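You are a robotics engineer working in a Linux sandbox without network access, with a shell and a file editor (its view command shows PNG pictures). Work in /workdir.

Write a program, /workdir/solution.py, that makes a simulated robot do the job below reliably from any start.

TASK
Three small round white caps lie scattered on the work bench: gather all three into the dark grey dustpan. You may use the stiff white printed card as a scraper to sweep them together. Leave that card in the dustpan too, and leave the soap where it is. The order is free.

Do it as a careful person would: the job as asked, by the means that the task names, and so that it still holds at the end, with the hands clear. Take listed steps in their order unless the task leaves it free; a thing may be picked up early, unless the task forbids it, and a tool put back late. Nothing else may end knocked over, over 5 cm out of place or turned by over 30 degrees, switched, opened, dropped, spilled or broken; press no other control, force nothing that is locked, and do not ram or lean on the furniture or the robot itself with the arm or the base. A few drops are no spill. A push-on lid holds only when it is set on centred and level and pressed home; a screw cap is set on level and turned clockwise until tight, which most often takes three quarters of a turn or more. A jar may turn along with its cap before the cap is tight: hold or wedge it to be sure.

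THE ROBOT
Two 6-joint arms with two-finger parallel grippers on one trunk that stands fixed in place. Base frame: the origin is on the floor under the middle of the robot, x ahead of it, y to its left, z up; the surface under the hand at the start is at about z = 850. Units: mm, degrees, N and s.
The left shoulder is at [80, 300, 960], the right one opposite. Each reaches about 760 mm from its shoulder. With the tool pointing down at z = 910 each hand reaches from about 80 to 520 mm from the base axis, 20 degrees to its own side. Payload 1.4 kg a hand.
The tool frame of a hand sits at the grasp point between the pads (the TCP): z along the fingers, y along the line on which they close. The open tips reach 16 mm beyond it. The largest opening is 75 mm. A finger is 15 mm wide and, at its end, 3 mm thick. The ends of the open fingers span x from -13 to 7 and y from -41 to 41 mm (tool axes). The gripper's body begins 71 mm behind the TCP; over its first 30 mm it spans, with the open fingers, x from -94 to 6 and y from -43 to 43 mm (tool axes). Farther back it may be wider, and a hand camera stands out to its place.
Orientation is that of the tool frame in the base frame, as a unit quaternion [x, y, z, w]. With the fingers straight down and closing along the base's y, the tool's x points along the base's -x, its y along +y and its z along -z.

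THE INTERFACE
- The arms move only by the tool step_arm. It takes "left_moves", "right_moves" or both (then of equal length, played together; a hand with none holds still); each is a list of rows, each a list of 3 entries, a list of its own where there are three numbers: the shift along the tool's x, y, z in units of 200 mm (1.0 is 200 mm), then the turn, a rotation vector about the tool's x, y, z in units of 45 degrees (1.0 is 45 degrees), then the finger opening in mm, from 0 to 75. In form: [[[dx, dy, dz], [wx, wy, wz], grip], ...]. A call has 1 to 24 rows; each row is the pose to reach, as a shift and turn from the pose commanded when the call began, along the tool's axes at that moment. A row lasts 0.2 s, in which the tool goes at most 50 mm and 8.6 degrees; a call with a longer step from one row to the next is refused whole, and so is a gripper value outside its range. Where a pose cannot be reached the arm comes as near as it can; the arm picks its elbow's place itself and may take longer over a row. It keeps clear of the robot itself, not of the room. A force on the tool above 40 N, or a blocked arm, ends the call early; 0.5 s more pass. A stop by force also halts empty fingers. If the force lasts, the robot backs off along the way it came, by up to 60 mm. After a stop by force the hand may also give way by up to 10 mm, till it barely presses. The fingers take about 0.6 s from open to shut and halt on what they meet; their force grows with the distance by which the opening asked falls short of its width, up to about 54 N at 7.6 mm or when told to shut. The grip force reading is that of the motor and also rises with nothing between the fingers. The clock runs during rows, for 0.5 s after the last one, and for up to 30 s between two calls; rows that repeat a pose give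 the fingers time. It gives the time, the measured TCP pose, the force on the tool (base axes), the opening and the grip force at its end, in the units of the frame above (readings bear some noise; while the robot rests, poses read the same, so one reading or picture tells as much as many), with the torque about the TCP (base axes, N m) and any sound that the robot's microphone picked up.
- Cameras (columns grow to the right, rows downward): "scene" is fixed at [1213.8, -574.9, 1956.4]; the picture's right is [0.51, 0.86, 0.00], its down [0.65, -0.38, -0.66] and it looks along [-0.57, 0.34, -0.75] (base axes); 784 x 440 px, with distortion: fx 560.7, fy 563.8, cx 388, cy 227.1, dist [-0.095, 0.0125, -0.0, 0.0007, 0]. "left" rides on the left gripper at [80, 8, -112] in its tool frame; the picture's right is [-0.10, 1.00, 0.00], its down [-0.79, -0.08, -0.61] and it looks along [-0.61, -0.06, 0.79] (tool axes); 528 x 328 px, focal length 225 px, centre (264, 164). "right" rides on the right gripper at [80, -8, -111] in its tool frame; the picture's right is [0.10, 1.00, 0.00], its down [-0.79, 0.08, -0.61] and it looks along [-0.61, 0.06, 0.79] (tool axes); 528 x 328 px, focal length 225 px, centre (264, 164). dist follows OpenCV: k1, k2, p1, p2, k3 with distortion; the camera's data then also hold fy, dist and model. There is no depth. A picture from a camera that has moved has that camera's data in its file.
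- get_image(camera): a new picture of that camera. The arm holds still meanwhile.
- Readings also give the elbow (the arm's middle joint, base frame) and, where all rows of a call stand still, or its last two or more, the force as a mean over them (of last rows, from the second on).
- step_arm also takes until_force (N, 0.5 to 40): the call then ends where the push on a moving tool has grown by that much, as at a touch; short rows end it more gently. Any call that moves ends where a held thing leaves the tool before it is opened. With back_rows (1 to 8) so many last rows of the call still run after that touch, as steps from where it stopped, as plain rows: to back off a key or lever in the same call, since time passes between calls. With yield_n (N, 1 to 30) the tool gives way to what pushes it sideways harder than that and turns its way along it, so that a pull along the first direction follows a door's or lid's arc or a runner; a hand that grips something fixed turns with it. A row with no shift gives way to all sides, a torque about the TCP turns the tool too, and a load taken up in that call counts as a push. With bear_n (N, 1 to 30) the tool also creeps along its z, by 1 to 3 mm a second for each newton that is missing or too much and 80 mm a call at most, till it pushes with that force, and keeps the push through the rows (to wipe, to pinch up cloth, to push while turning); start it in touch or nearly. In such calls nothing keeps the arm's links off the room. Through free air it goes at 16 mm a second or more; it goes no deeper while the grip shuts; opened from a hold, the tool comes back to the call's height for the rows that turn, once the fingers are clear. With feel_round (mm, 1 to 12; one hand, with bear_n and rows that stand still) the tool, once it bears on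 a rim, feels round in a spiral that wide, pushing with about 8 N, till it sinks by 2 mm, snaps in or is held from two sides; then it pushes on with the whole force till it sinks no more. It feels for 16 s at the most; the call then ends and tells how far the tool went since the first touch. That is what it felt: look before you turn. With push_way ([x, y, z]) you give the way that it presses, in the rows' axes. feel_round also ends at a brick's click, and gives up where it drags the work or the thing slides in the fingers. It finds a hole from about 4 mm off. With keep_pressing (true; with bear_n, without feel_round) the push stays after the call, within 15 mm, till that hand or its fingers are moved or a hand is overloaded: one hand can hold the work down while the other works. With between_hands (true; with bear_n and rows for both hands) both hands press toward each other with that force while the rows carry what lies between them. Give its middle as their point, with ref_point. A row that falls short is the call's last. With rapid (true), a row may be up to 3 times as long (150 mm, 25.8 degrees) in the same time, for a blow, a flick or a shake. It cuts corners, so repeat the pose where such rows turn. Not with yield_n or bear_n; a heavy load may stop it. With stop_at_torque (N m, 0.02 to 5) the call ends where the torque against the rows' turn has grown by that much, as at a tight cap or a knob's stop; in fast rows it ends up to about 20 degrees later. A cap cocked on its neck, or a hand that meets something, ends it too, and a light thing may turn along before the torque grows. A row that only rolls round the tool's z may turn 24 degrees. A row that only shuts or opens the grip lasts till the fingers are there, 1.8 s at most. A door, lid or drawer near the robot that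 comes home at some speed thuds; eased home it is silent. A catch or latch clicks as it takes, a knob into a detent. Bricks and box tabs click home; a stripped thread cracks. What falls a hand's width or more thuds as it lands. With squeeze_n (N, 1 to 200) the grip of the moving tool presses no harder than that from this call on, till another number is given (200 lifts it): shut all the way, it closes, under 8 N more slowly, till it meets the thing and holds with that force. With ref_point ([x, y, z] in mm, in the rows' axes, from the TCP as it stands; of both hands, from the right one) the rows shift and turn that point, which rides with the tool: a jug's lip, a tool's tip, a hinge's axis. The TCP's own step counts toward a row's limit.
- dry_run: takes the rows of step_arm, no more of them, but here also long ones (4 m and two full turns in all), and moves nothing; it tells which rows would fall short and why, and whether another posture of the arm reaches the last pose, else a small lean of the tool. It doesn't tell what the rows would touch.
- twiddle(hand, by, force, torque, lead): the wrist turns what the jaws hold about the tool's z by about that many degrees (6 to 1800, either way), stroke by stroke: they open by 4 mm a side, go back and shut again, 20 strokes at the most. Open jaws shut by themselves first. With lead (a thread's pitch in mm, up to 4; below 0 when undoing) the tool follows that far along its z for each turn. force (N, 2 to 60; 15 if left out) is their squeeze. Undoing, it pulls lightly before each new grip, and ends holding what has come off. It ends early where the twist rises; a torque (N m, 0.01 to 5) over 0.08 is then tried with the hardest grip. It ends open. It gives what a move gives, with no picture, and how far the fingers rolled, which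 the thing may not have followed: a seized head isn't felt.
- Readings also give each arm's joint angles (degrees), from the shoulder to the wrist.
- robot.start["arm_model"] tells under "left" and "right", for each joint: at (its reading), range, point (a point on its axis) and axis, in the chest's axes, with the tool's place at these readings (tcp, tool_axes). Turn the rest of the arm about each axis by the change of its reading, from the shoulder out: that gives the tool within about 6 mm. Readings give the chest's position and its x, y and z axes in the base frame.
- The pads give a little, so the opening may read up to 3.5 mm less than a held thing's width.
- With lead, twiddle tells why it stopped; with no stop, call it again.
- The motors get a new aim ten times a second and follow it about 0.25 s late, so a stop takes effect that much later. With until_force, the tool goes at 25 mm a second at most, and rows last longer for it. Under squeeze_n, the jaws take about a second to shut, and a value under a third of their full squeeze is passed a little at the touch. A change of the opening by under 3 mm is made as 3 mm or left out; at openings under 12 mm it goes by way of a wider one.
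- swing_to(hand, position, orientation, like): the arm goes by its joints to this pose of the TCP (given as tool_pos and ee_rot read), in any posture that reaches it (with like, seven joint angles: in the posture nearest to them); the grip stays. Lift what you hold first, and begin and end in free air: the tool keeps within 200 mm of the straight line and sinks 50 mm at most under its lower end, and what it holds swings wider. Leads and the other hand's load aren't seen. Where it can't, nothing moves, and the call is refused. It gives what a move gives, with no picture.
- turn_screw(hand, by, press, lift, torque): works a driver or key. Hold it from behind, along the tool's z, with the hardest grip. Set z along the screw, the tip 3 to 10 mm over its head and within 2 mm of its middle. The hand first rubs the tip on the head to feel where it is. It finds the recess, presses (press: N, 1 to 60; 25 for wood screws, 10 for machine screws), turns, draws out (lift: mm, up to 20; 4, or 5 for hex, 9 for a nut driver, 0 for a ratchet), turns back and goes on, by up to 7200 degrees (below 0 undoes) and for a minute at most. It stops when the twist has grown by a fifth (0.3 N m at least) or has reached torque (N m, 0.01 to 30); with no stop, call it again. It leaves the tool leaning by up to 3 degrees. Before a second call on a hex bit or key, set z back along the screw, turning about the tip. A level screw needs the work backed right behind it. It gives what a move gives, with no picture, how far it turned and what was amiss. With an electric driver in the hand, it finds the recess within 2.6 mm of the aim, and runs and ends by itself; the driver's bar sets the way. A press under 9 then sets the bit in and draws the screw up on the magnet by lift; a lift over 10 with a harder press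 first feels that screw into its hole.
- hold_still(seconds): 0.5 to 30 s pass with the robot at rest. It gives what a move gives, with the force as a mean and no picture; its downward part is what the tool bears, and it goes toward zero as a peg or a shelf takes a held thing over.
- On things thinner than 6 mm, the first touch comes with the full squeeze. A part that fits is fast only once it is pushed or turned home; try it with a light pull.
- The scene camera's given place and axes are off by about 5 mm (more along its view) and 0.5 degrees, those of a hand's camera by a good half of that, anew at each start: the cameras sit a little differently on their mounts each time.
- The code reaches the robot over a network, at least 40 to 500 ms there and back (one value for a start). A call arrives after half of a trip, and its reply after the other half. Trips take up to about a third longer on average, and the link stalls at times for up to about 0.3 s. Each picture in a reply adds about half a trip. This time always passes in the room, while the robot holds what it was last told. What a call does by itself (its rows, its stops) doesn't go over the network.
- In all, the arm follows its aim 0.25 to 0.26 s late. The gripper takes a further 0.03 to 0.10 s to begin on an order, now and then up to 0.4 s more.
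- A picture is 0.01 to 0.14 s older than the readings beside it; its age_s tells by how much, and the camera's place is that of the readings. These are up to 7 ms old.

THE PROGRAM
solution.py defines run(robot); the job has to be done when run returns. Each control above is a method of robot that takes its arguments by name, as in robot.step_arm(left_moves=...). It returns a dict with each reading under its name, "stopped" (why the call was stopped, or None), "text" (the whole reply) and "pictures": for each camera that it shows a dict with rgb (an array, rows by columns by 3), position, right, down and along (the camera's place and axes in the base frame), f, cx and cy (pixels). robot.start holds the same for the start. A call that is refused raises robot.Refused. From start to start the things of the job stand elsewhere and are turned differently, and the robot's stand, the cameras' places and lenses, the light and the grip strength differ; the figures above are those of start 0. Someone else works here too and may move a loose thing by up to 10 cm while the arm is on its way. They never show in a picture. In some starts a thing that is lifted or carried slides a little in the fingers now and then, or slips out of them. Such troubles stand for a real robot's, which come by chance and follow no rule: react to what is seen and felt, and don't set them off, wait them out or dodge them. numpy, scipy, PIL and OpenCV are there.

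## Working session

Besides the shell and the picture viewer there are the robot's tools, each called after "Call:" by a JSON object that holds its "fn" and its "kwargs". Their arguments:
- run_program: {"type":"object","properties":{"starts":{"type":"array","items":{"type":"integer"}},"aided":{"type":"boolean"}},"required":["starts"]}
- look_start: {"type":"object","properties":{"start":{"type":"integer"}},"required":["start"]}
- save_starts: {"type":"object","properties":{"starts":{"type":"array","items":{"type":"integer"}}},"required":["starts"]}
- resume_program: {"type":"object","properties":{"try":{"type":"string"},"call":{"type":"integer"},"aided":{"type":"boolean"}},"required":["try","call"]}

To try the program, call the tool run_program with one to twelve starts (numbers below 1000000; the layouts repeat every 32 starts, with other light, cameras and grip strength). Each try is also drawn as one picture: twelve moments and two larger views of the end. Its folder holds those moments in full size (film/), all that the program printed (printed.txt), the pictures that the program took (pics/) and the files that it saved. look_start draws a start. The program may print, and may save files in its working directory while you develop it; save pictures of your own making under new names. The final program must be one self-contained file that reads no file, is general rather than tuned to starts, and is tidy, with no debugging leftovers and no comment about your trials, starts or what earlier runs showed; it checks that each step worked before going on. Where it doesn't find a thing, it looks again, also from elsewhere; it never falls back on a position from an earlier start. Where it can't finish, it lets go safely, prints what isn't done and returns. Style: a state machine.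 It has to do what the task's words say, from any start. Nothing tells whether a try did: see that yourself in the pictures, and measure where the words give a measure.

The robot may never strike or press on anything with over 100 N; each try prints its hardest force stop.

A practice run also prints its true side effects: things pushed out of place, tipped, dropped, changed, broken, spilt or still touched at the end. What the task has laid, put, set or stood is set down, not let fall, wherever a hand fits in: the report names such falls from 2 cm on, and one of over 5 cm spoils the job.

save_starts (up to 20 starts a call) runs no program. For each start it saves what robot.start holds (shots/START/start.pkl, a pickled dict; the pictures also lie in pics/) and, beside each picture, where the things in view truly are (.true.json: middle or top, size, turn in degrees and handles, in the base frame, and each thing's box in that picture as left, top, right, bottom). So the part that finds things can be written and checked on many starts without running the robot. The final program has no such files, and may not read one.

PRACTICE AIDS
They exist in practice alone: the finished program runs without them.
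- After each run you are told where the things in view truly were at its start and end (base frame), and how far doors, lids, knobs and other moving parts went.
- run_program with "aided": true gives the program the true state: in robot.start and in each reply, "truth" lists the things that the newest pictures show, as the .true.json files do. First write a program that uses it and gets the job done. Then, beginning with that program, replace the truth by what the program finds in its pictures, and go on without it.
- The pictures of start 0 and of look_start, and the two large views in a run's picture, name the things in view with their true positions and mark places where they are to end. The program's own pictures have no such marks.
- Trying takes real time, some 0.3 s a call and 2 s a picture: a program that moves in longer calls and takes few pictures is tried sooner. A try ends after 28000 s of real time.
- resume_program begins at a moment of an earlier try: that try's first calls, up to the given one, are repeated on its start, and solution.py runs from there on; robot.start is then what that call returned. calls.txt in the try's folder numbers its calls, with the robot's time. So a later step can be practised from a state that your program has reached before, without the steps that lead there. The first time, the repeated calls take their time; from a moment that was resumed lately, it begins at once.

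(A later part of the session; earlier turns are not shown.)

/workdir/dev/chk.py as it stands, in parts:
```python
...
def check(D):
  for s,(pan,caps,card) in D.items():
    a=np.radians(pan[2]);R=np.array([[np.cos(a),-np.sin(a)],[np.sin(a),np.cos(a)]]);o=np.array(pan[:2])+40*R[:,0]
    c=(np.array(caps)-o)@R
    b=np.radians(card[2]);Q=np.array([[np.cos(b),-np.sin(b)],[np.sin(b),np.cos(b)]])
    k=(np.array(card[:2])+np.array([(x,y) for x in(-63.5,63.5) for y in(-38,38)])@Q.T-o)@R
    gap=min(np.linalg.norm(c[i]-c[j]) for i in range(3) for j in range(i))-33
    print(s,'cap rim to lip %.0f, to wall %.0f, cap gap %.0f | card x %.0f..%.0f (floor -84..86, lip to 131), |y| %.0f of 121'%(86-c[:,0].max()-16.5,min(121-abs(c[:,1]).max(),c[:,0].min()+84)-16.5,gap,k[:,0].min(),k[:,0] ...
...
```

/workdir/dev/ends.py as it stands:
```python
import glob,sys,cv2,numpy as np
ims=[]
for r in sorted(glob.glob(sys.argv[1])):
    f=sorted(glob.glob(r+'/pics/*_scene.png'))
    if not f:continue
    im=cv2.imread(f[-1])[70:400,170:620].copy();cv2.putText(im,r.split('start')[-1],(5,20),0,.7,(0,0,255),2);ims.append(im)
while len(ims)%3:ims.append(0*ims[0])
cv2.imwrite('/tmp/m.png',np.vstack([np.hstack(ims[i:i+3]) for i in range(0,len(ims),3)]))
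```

Call:
{"fn": "run_program", "kwargs": {"starts": [155,156,157,158,159,160,161,162,163,164,165,166]}}

```text
start 155: the program ran to its end; ended at 237 s after 136 calls; force stops 0; side effects: none; picture: runs/038_start155/film.png
truly, at the start (base frame, mm): lime shampoo cap middle [460.0, 20.0, 860.0], turned 90.0 degrees; dustpan middle [521.0, -264.0, 882.0], turned 78.0 degrees; gummy bottle cap middle [610.0, 170.0, 860.0], turned 90.0 degrees; musk shampoo cap middle [480.0, 140.0, 860.0], turned 90.0 degrees; shelf care card middle [600.0, 30.0, 914.0], turned 90.0 degrees; shea soap box middle [600.0, 30.0, 882.0], turned 90.0 degrees; dusty rose soap pack middle [780.0, 245.0, 879.0], turned 90.0 degrees; dusty lemon soap pack middle [790.0, 130.0, 878.0], turned 90.0 degrees; self-inking stamp middle [720.0, -470.0, 894.0], turned -90.0 degrees; stamp's sprung foot middle [720.0, -470.0, 869.0], slid to -0.0 (shut 0.0, open 12.0)
truly, at the end (base frame, mm): lime shampoo cap middle [520.0, -191.0, 864.0], turned 63.0 degrees; dustpan middle [521.0, -263.0, 882.0], turned 77.0 degrees; gummy bottle cap middle [478.0, -232.0, 864.0], turned 104.0 degrees; musk shampoo cap middle [453.0, -175.0, 864.0], turned 34.0 degrees; shelf care card middle [581.0, -223.0, 854.0], turned 77.0 degrees
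truly, parts that move: stamp's sprung foot slides from 0 (shut) to 12 (open) mm: -0 at the start, -0 to -0 on the way, -0 at the end; scan key slides from 0 (shut) to 2 (open) mm: -0 at the start, -0 to -0 on the way, -0 at the end; kitchen scale tare button slides from 0 (shut) to 2 (open) mm: -0 at the start, -0 to -0 on the way, -0 at the end
Done: the three caps and the card lie in the dustpan.

start 156: the program ran to its end; ended at 216 s after 143 calls; force stops 0; side effects: none; picture: runs/038_start156/film.png
truly, at the start (base frame, mm): lime shampoo cap middle [410.0, 20.0, 860.0], turned 90.0 degrees; dustpan middle [498.0, -349.0, 882.0], turned 85.0 degrees; gummy bottle cap middle [560.0, 170.0, 860.0], turned 90.0 degrees; musk shampoo cap middle [430.0, 140.0, 860.0], turned 90.0 degrees; shelf care card middle [550.0, 30.0, 914.0], turned 90.0 degrees; shea soap box middle [550.0, 30.0, 882.0], turned 90.0 degrees; self-inking stamp middle [670.0, -470.0, 894.0], turned -90.0 degrees; stamp's sprung foot middle [670.0, -470.0, 869.0], slid to -0.0 (shut 0.0, open 12.0); dusty rose soap pack middle [730.0, 245.0, 879.0], turned 90.0 degrees; sticky herbal soap pack middle [730.0, -130.0, 878.0], turned 90.0 degrees; dusty lemon soap pack middle [740.0, 130.0, 878.0], turned 90.0 degrees; dusty aqua soap pack middle [720.0, 0.0, 878.0], turned 90.0 degrees
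truly, at the end (base frame, mm): lime shampoo cap middle [486.0, -277.0, 864.0], turned 50.0 degrees; dustpan middle [496.0, -349.0, 882.0], turned 85.0 degrees; gummy bottle cap middle [451.0, -325.0, 864.0], turned -93.0 degrees; musk shampoo cap middle [421.0, -268.0, 864.0], turned 37.0 degrees; shelf care card middle [553.0, -297.0, 854.0], turned 85.0 degrees
truly, parts that move: stamp's sprung foot slides from 0 (shut) to 12 (open) mm: -0 at the start, -0 to -0 on the way, -0 at the end; scan key slides from 0 (shut) to 2 (open) mm: -0 at the start, -0 to -0 on the way, -0 at the end; kitchen scale tare button slides from 0 (shut) to 2 (open) mm: -0 at the start, -0 to -0 on the way, -0 at the end; top pedestal drawer slides from 0 (shut) to 455 (open) mm: 0 at the start, 0 to 0 on the way, 0 at the end
Done: the three caps and the card lie in the dustpan.

start 157: the program ran to its end; ended at 245 s after 136 calls; force stops 0; side effects: none; picture: runs/038_start157/film.png
truly, at the start (base frame, mm): lime shampoo cap middle [460.0, 20.0, 860.0], turned 90.0 degrees; dustpan middle [517.0, -254.0, 882.0], turned 85.0 degrees; gummy bottle cap middle [610.0, 170.0, 860.0], turned 90.0 degrees; musk shampoo cap middle [480.0, 140.0, 860.0], turned 90.0 degrees; shelf care card middle [600.0, 30.0, 914.0], turned 90.0 degrees; shea soap box middle [600.0, 30.0, 882.0], turned 90.0 degrees; dusty rose soap pack middle [780.0, 245.0, 879.0], turned 90.0 degrees; dusty lemon soap pack middle [790.0, 130.0, 878.0], turned 90.0 degrees; self-inking stamp middle [720.0, -470.0, 894.0], turned -90.0 degrees; stamp's sprung foot middle [720.0, -470.0, 869.0], slid to -0.0 (shut 0.0, open 12.0)
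truly, at the end (base frame, mm): lime shampoo cap middle [511.0, -180.0, 864.0], turned 66.0 degrees; dustpan middle [517.0, -254.0, 882.0], turned 85.0 degrees; gummy bottle cap middle [487.0, -239.0, 863.0], turned 108.0 degrees; musk shampoo cap middle [443.0, -180.0, 864.0], turned 34.0 degrees; shelf care card middle [575.0, -203.0, 854.0], turned 86.0 degrees
truly, parts that move: stamp's sprung foot slides from 0 (shut) to 12 (open) mm: -0 at the start, -0 to -0 on the way, -0 at the end; scan key slides from 0 (shut) to 2 (open) mm: -0 at the start, -0 to -0 on the way, -0 at the end
Done: the three caps and the card lie in the dustpan.

start 158: the program ran to its end; ended at 244 s after 148 calls; force stops 0; side effects: none; picture: runs/038_start158/film.png
truly, at the start (base frame, mm): lime shampoo cap middle [410.0, 70.0, 860.0], turned 90.0 degrees; dustpan middle [500.0, -257.0, 882.0], turned 90.0 degrees; gummy bottle cap middle [560.0, 220.0, 860.0], turned 90.0 degrees; musk shampoo cap middle [430.0, 190.0, 860.0], turned 90.0 degrees; shelf care card middle [550.0, 80.0, 914.0], turned 90.0 degrees; shea soap box middle [550.0, 80.0, 882.0], turned 90.0 degrees; self-inking stamp middle [670.0, -420.0, 894.0], turned -90.0 degrees; stamp's sprung foot middle [670.0, -420.0, 869.0], slid to -0.0 (shut 0.0, open 12.0); dusty rose soap pack middle [730.0, 295.0, 879.0], turned 90.0 degrees; dusty lemon soap pack middle [740.0, 180.0, 878.0], turned 90.0 degrees; sticky herbal soap pack middle [730.0, -80.0, 878.0], turned 90.0 degrees; dusty aqua soap pack middle [720.0, 50.0, 878.0], turned 90.0 degrees
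truly, at the end (base frame, mm): lime shampoo cap middle [485.0, -186.0, 864.0], turned 58.0 degrees; dustpan middle [501.0, -257.0, 882.0], turned 90.0 degrees; gummy bottle cap middle [468.0, -245.0, 863.0], turned 56.0 degrees; musk shampoo cap middle [417.0, -187.0, 864.0], turned 44.0 degrees; shelf care card middle [550.0, -201.0, 854.0], turned 90.0 degrees
truly, parts that move: stamp's sprung foot slides from 0 (shut) to 12 (open) mm: -0 at the start, -0 to -0 on the way, -0 at the end; kitchen scale tare button slides from 0 (shut) to 2 (open) mm: -0 at the start, -0 to -0 on the way, -0 at the end; scan key slides from 0 (shut) to 2 (open) mm: -0 at the start, -0 to -0 on the way, -0 at the end
Done: the three caps and the card lie in the dustpan.

start 159: the program ran to its end; ended at 209 s after 140 calls; force stops 0; side effects: none; picture: runs/038_start159/film.png
truly, at the start (base frame, mm): lime shampoo cap middle [460.0, -30.0, 860.0], turned 90.0 degrees; dustpan middle [517.0, -321.0, 882.0], turned 108.0 degrees; gummy bottle cap middle [610.0, 120.0, 860.0], turned 90.0 degrees; musk shampoo cap middle [480.0, 90.0, 860.0], turned 90.0 degrees; shelf care card middle [600.0, -20.0, 914.0], turned 90.0 degrees; shea soap box middle [600.0, -20.0, 882.0], turned 90.0 degrees; dusty rose soap pack middle [780.0, 195.0, 879.0], turned 90.0 degrees
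truly, at the end (base frame, mm): lime shampoo cap middle [476.0, -257.0, 864.0], turned 60.0 degrees; dustpan middle [514.0, -319.0, 882.0], turned 108.0 degrees; gummy bottle cap middle [463.0, -315.0, 864.0], turned -39.0 degrees; musk shampoo cap middle [414.0, -281.0, 864.0], turned 66.0 degrees; shelf care card middle [544.0, -251.0, 854.0], turned 105.0 degrees
truly, parts that move: stamp's sprung foot slides from 0 (shut) to 12 (open) mm: -0 at the start, -0 to -0 on the way, -0 at the end; scan key slides from 0 (shut) to 2 (open) mm: -0 at the start, -0 to -0 on the way, -0 at the end
Done: the three caps and the card lie in the dustpan.

start 160: the program ran to its end; ended at 270 s after 172 calls; force stops 0; side effects: none; picture: runs/038_start160/film.png
truly, at the start (base frame, mm): lime shampoo cap middle [410.0, 20.0, 860.0], turned 90.0 degrees; dustpan middle [474.0, -362.0, 882.0], turned 80.0 degrees; gummy bottle cap middle [560.0, 170.0, 860.0], turned 90.0 degrees; musk shampoo cap middle [430.0, 140.0, 860.0], turned 90.0 degrees; shelf care card middle [550.0, 30.0, 914.0], turned 90.0 degrees; shea soap box middle [550.0, 30.0, 882.0], turned 90.0 degrees; self-inking stamp middle [670.0, -470.0, 894.0], turned -90.0 degrees; stamp's sprung foot middle [670.0, -470.0, 869.0], slid to -0.0 (shut 0.0, open 12.0); dusty rose soap pack middle [730.0, 245.0, 879.0], turned 90.0 degrees; sticky herbal soap pack middle [730.0, -130.0, 878.0], turned 90.0 degrees; dusty lemon soap pack middle [740.0, 130.0, 878.0], turned 90.0 degrees; dusty aqua soap pack middle [720.0, 0.0, 878.0], turned 90.0 degrees
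truly, at the end (base frame, mm): lime shampoo cap middle [471.0, -285.0, 864.0], turned 47.0 degrees; dustpan middle [477.0, -359.0, 882.0], turned 80.0 degrees; gummy bottle cap middle [447.0, -342.0, 863.0], turned 77.0 degrees; musk shampoo cap middle [408.0, -271.0, 864.0], turned 39.0 degrees; shelf care card middle [534.0, -311.0, 854.0], turned 77.0 degrees
truly, parts that move: stamp's sprung foot slides from 0 (shut) to 12 (open) mm: -0 at the start, -0 to -0 on the way, -0 at the end; scan key slides from 0 (shut) to 2 (open) mm: -0 at the start, -0 to -0 on the way, -0 at the end; kitchen scale tare button slides from 0 (shut) to 2 (open) mm: -0 at the start, -0 to -0 on the way, -0 at the end; top pedestal drawer slides from 0 (shut) to 455 (open) mm: 0 at the start, 0 to 0 on the way, 0 at the end
Done: the three caps and the card lie in the dustpan.

start 161: the program ran to its end; ended at 225 s after 139 calls; force stops 0; side effects: none; picture: runs/038_start161/film.png
truly, at the start (base frame, mm): lime shampoo cap middle [410.0, 70.0, 860.0], turned 90.0 degrees; dustpan middle [482.0, -209.0, 882.0], turned -80.0 degrees; gummy bottle cap middle [560.0, 220.0, 860.0], turned 90.0 degrees; musk shampoo cap middle [430.0, 190.0, 860.0], turned 90.0 degrees; shelf care card middle [550.0, 80.0, 914.0], turned 90.0 degrees; shea soap box middle [550.0, 80.0, 882.0], turned 90.0 degrees; self-inking stamp middle [670.0, -420.0, 894.0], turned -90.0 degrees; stamp's sprung foot middle [670.0, -420.0, 869.0], slid to -0.0 (shut 0.0, open 12.0); dusty rose soap pack middle [730.0, 295.0, 879.0], turned 90.0 degrees; dusty lemon soap pack middle [740.0, 180.0, 878.0], turned 90.0 degrees; sticky herbal soap pack middle [730.0, -80.0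, 878.0], turned 90.0 degrees; dusty aqua soap pack middle [720.0, 50.0, 878.0], turned 90.0 degrees
truly, at the end (base frame, mm): lime shampoo cap middle [480.0, -280.0, 864.0], turned 46.0 degrees; dustpan middle [482.0, -209.0, 882.0], turned -80.0 degrees; gummy bottle cap middle [434.0, -239.0, 864.0], turned 104.0 degrees; musk shampoo cap middle [410.0, -296.0, 864.0], turned 27.0 degrees; shelf care card middle [544.0, -255.0, 854.0], turned 99.0 degrees
truly, parts that move: stamp's sprung foot slides from 0 (shut) to 12 (open) mm: -0 at the start, -0 to -0 on the way, -0 at the end; scan key slides from 0 (shut) to 2 (open) mm: -0 at the start, -0 to -0 on the way, -0 at the end; kitchen scale tare button slides from 0 (shut) to 2 (open) mm: -0 at the start, -0 to -0 on the way, -0 at the end
Done: the three caps and the card lie in the dustpan.

start 162: the program ran to its end; ended at 187 s after 138 calls; force stops 0; side effects: none; picture: runs/038_start162/film.png
truly, at the start (base frame, mm): lime shampoo cap middle [410.0, 70.0, 860.0], turned 90.0 degrees; dustpan middle [486.0, -182.0, 882.0], turned 82.0 degrees; gummy bottle cap middle [560.0, 220.0, 860.0], turned 90.0 degrees; musk shampoo cap middle [430.0, 190.0, 860.0], turned 90.0 degrees; shelf care card middle [550.0, 80.0, 914.0], turned 90.0 degrees; shea soap box middle [550.0, 80.0, 882.0], turned 90.0 degrees; self-inking stamp middle [670.0, -420.0, 894.0], turned -90.0 degrees; stamp's sprung foot middle [670.0, -420.0, 869.0], slid to -0.0 (shut 0.0, open 12.0); dusty rose soap pack middle [730.0, 295.0, 879.0], turned 90.0 degrees; dusty lemon soap pack middle [740.0, 180.0, 878.0], turned 90.0 degrees; sticky herbal soap pack middle [730.0, -80.0, 878.0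], turned 90.0 degrees; dusty aqua soap pack middle [720.0, 50.0, 878.0], turned 90.0 degrees
truly, at the end (base frame, mm): lime shampoo cap middle [478.0, -112.0, 864.0], turned 71.0 degrees; dustpan middle [486.0, -182.0, 882.0], turned 82.0 degrees; gummy bottle cap middle [457.0, -165.0, 863.0], turned 110.0 degrees; musk shampoo cap middle [412.0, -101.0, 864.0], turned 34.0 degrees; shelf care card middle [546.0, -134.0, 854.0], turned 82.0 degrees
truly, parts that move: stamp's sprung foot slides from 0 (shut) to 12 (open) mm: -0 at the start, -0 to -0 on the way, -0 at the end; scan key slides from 0 (shut) to 2 (open) mm: -0 at the start, -0 to -0 on the way, -0 at the end
Done: the three caps and the card lie in the dustpan.

start 163: the program ran to its end; ended at 198 s after 137 calls; force stops 0; side effects: none; picture: runs/038_start163/film.png
truly, at the start (base frame, mm): lime shampoo cap middle [410.0, 70.0, 860.0], turned 90.0 degrees; dustpan middle [481.0, -204.0, 882.0], turned 77.0 degrees; gummy bottle cap middle [560.0, 220.0, 860.0], turned 90.0 degrees; musk shampoo cap middle [430.0, 190.0, 860.0], turned 90.0 degrees; shelf care card middle [550.0, 80.0, 914.0], turned 90.0 degrees; shea soap box middle [550.0, 80.0, 882.0], turned 90.0 degrees; dusty rose soap pack middle [730.0, 295.0, 879.0], turned 90.0 degrees; dusty lemon soap pack middle [740.0, 180.0, 878.0], turned 90.0 degrees; self-inking stamp middle [670.0, -420.0, 894.0], turned -90.0 degrees; stamp's sprung foot middle [670.0, -420.0, 869.0], slid to -0.0 (shut 0.0, open 12.0); dusty aqua soap pack middle [720.0, 50.0, 878.0], turned 90.0 degrees
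truly, at the end (base frame, mm): lime shampoo cap middle [480.0, -133.0, 864.0], turned 69.0 degrees; dustpan middle [480.0, -204.0, 882.0], turned 77.0 degrees; gummy bottle cap middle [409.0, -110.0, 864.0], turned 54.0 degrees; musk shampoo cap middle [437.0, -180.0, 864.0], turned 90.0 degrees; shelf care card middle [545.0, -165.0, 854.0], turned 78.0 degrees
truly, parts that move: stamp's sprung foot slides from 0 (shut) to 12 (open) mm: -0 at the start, -0 to -0 on the way, -0 at the end; scan key slides from 0 (shut) to 2 (open) mm: -0 at the start, -0 to -0 on the way, -0 at the end; kitchen scale tare button slides from 0 (shut) to 2 (open) mm: -0 at the start, -0 to -0 on the way, -0 at the end
Done: the three caps and the card lie in the dustpan.

start 164: the program ran to its end; ended at 163 s after 114 calls; force stops 0; side effects: none; picture: runs/038_start164/film.png
truly, at the start (base frame, mm): lime shampoo cap middle [360.0, 20.0, 860.0], turned 90.0 degrees; dustpan middle [424.0, -285.0, 882.0], turned 77.0 degrees; gummy bottle cap middle [510.0, 170.0, 860.0], turned 90.0 degrees; musk shampoo cap middle [380.0, 140.0, 860.0], turned 90.0 degrees; shelf care card middle [500.0, 30.0, 914.0], turned 90.0 degrees; shea soap box middle [500.0, 30.0, 882.0], turned 90.0 degrees; dusty rose soap pack middle [680.0, 245.0, 879.0], turned 90.0 degrees; sticky herbal soap pack middle [680.0, -130.0, 878.0], turned 90.0 degrees; self-inking stamp middle [620.0, -470.0, 894.0], turned -90.0 degrees; stamp's sprung foot middle [620.0, -470.0, 869.0], slid to -0.0 (shut 0.0, open 12.0); dusty lemon soap pack middle [690.0, 130.0, 878.0], turned 90.0 degrees; dusty aqua soap pack middle [670.0, 0.0, 878.0], turned 90.0 degrees; wad of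 shrink film middle [800.0, 303.0, 855.0], its own corners [[783.0, 291.0, 850.0], [818.0, 334.0, 858.0], [827.0, 312.0, 859.0], [775.0, 272.0, 852.0]], 24% lying open
truly, at the end (base frame, mm): lime shampoo cap middle [423.0, -215.0, 864.0], turned 55.0 degrees; dustpan middle [423.0, -283.0, 882.0], turned 77.0 degrees; gummy bottle cap middle [365.0, -254.0, 864.0], turned 96.0 degrees; musk shampoo cap middle [352.0, -194.0, 864.0], turned 56.0 degrees; shelf care card middle [486.0, -239.0, 854.0], turned 75.0 degrees
truly, parts that move: stamp's sprung foot slides from 0 (shut) to 12 (open) mm: -0 at the start, -0 to -0 on the way, -0 at the end; scan key slides from 0 (shut) to 2 (open) mm: -0 at the start, -0 to -0 on the way, -0 at the end
Done: the three caps and the card lie in the dustpan.

start 165: the program ran to its end; ended at 190 s after 118 calls; force stops 0; side effects: none; picture: runs/038_start165/film.png
truly, at the start (base frame, mm): lime shampoo cap middle [360.0, 20.0, 860.0], turned 90.0 degrees; dustpan middle [449.0, -227.0, 882.0], turned -90.0 degrees; gummy bottle cap middle [510.0, 170.0, 860.0], turned 90.0 degrees; musk shampoo cap middle [380.0, 140.0, 860.0], turned 90.0 degrees; shelf care card middle [500.0, 30.0, 914.0], turned 90.0 degrees; self-inking stamp middle [620.0, -470.0, 894.0], turned -90.0 degrees; stamp's sprung foot middle [620.0, -470.0, 869.0], slid to -0.0 (shut 0.0, open 12.0); dusty rose soap pack middle [680.0, 245.0, 879.0], turned 90.0 degrees; shea soap box middle [500.0, 30.0, 882.0], turned 90.0 degrees; sticky herbal soap pack middle [680.0, -130.0, 878.0], turned 90.0 degrees; dusty lemon soap pack middle [690.0, 130.0, 878.0], turned 90.0 degrees; dusty aqua soap pack middle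 [670.0, 0.0, 878.0], turned 90.0 degrees; scan key middle [800.0, -370.0, 879.0], slid to -0.0 (shut 0.0, open 2.0)
truly, at the end (base frame, mm): lime shampoo cap middle [431.0, -302.0, 864.0], turned 47.0 degrees; dustpan middle [448.0, -228.0, 882.0], turned -90.0 degrees; gummy bottle cap middle [432.0, -247.0, 864.0], turned 103.0 degrees; musk shampoo cap middle [382.0, -281.0, 864.0], turned 22.0 degrees; shelf care card middle [501.0, -287.0, 854.0], turned 90.0 degrees
truly, parts that move: stamp's sprung foot slides from 0 (shut) to 12 (open) mm: -0 at the start, -0 to -0 on the way, -0 at the end; scan key slides from 0 (shut) to 2 (open) mm: -0 at the start, -0 to -0 on the way, -0 at the end; kitchen scale tare button slides from 0 (shut) to 2 (open) mm: -0 at the start, -0 to -0 on the way, -0 at the end
Done: the three caps and the card lie in the dustpan.

start 166: the program ran to its end; ended at 207 s after 142 calls; force stops 0; side effects: none; picture: runs/038_start166/film.png
truly, at the start (base frame, mm): lime shampoo cap middle [460.0, 70.0, 860.0], turned 90.0 degrees; dustpan middle [503.0, -374.0, 882.0], turned 78.0 degrees; gummy bottle cap middle [610.0, 220.0, 860.0], turned 90.0 degrees; musk shampoo cap middle [480.0, 190.0, 860.0], turned 90.0 degrees; shelf care card middle [600.0, 80.0, 914.0], turned 90.0 degrees; shea soap box middle [600.0, 80.0, 882.0], turned 90.0 degrees; dusty rose soap pack middle [780.0, 295.0, 879.0], turned 90.0 degrees; dusty lemon soap pack middle [790.0, 180.0, 878.0], turned 90.0 degrees; self-inking stamp middle [720.0, -420.0, 894.0], turned -90.0 degrees; stamp's sprung foot middle [720.0, -420.0, 869.0], slid to -0.0 (shut 0.0, open 12.0); dusty aqua soap pack middle [770.0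, 50.0, 878.0], turned 90.0 degrees
truly, at the end (base frame, mm): lime shampoo cap middle [506.0, -306.0, 864.0], turned 47.0 degrees; dustpan middle [507.0, -380.0, 882.0], turned 79.0 degrees; gummy bottle cap middle [475.0, -360.0, 863.0], turned 93.0 degrees; musk shampoo cap middle [437.0, -299.0, 864.0], turned 36.0 degrees; shelf care card middle [566.0, -333.0, 854.0], turned 79.0 degrees
truly, parts that move: stamp's sprung foot slides from 0 (shut) to 12 (open) mm: -0 at the start, -0 to -0 on the way, -0 at the end; scan key slides from 0 (shut) to 2 (open) mm: -0 at the start, -0 to -0 on the way, -0 at the end; print key slides from 0 (shut) to 2 (open) mm: -0 at the start, -0 to -0 on the way, -0 at the end; top pedestal drawer slides from 0 (shut) to 455 (open) mm: 0 at the start, 0 to 0 on the way, 0 at the end
Done: the three caps and the card lie in the dustpan.
```

```bash
cd /workdir/dev; python3 - <<'E'
from chk import check
check({
155:((521,-263,77),[(520,-191),(478,-232),(453,-175)],(581,-223,77)),
156:((496,-349,85),[(486,-277),(451,-325),(421,-268)],(553,-297,85)),
157:((517,-254,85),[(511,-180),(487,-239),(443,-180)],(575,-203,86)),
158:((501,-257,90),[(485,-186),(468,-245),(417,-187)],(550,-201,90)),
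159:((514,-319,108),[(476,-257),(463,-315),(414,-281)],(544,-251,105)),
160:((477,-359,80),[(471,-285),(447,-342),(408,-271)],(534,-311,77)),
161:((482,-209,-80),[(480,-280),(434,-239),(410,-296)],(544,-255,99)),
162:((486,-182,82),[(478,-112),(457,-165),(412,-101)],(546,-134,82)),
163:((480,-204,77),[(480,-133),(409,-110),(437,-180)],(545,-165,78)),
164:((423,-283,77),[(423,-215),(365,-254),(352,-194)],(486,-239,75)),
165:((448,-228,-90),[(431,-302),(432,-247),(382,-281)],(501,-287,90)),
166:((507,-380,79),[(506,-306),(475,-360),(437,-299)],(566,-333,79))})
E
python3 ends.py '../runs/038*'
```

```text
155 cap rim to lip 39, to wall 18, cap gap 26 | card x -51..76 (floor -84..86, lip to 131), |y| 87 of 121
156 cap rim to lip 35, to wall 23, cap gap 26 | card x -47..80 (floor -84..86, lip to 131), |y| 90 of 121
157 cap rim to lip 36, to wall 24, cap gap 31 | card x -48..80 (floor -84..86, lip to 131), |y| 92 of 121
158 cap rim to lip 38, to wall 20, cap gap 28 | card x -48..80 (floor -84..86, lip to 131), |y| 87 of 121
159 cap rim to lip 39, to wall 21, cap gap 26 | card x -50..81 (floor -84..86, lip to 131), |y| 91 of 121
160 cap rim to lip 35, to wall 21, cap gap 29 | card x -48..83 (floor -84..86, lip to 131), |y| 89 of 121
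161 cap rim to lip 36, to wall 18, cap gap 29 | card x -48..80 (floor -84..86, lip to 131), |y| 92 of 121
162 cap rim to lip 40, to wall 20, cap gap 24 | card x -48..79 (floor -84..86, lip to 131), |y| 91 of 121
163 cap rim to lip 34, to wall 14, cap gap 31 | card x -52..77 (floor -84..86, lip to 131), |y| 94 of 121
164 cap rim to lip 39, to wall 15, cap gap 28 | card x -48..82 (floor -84..86, lip to 131), |y| 92 of 121
165 cap rim to lip 36, to wall 38, cap gap 20 | card x -44..82 (floor -84..86, lip to 131), |y| 91 of 121
166 cap rim to lip 37, to wall 20, cap gap 29 | card x -46..81 (floor -84..86, lip to 131), |y| 87 of 121
```

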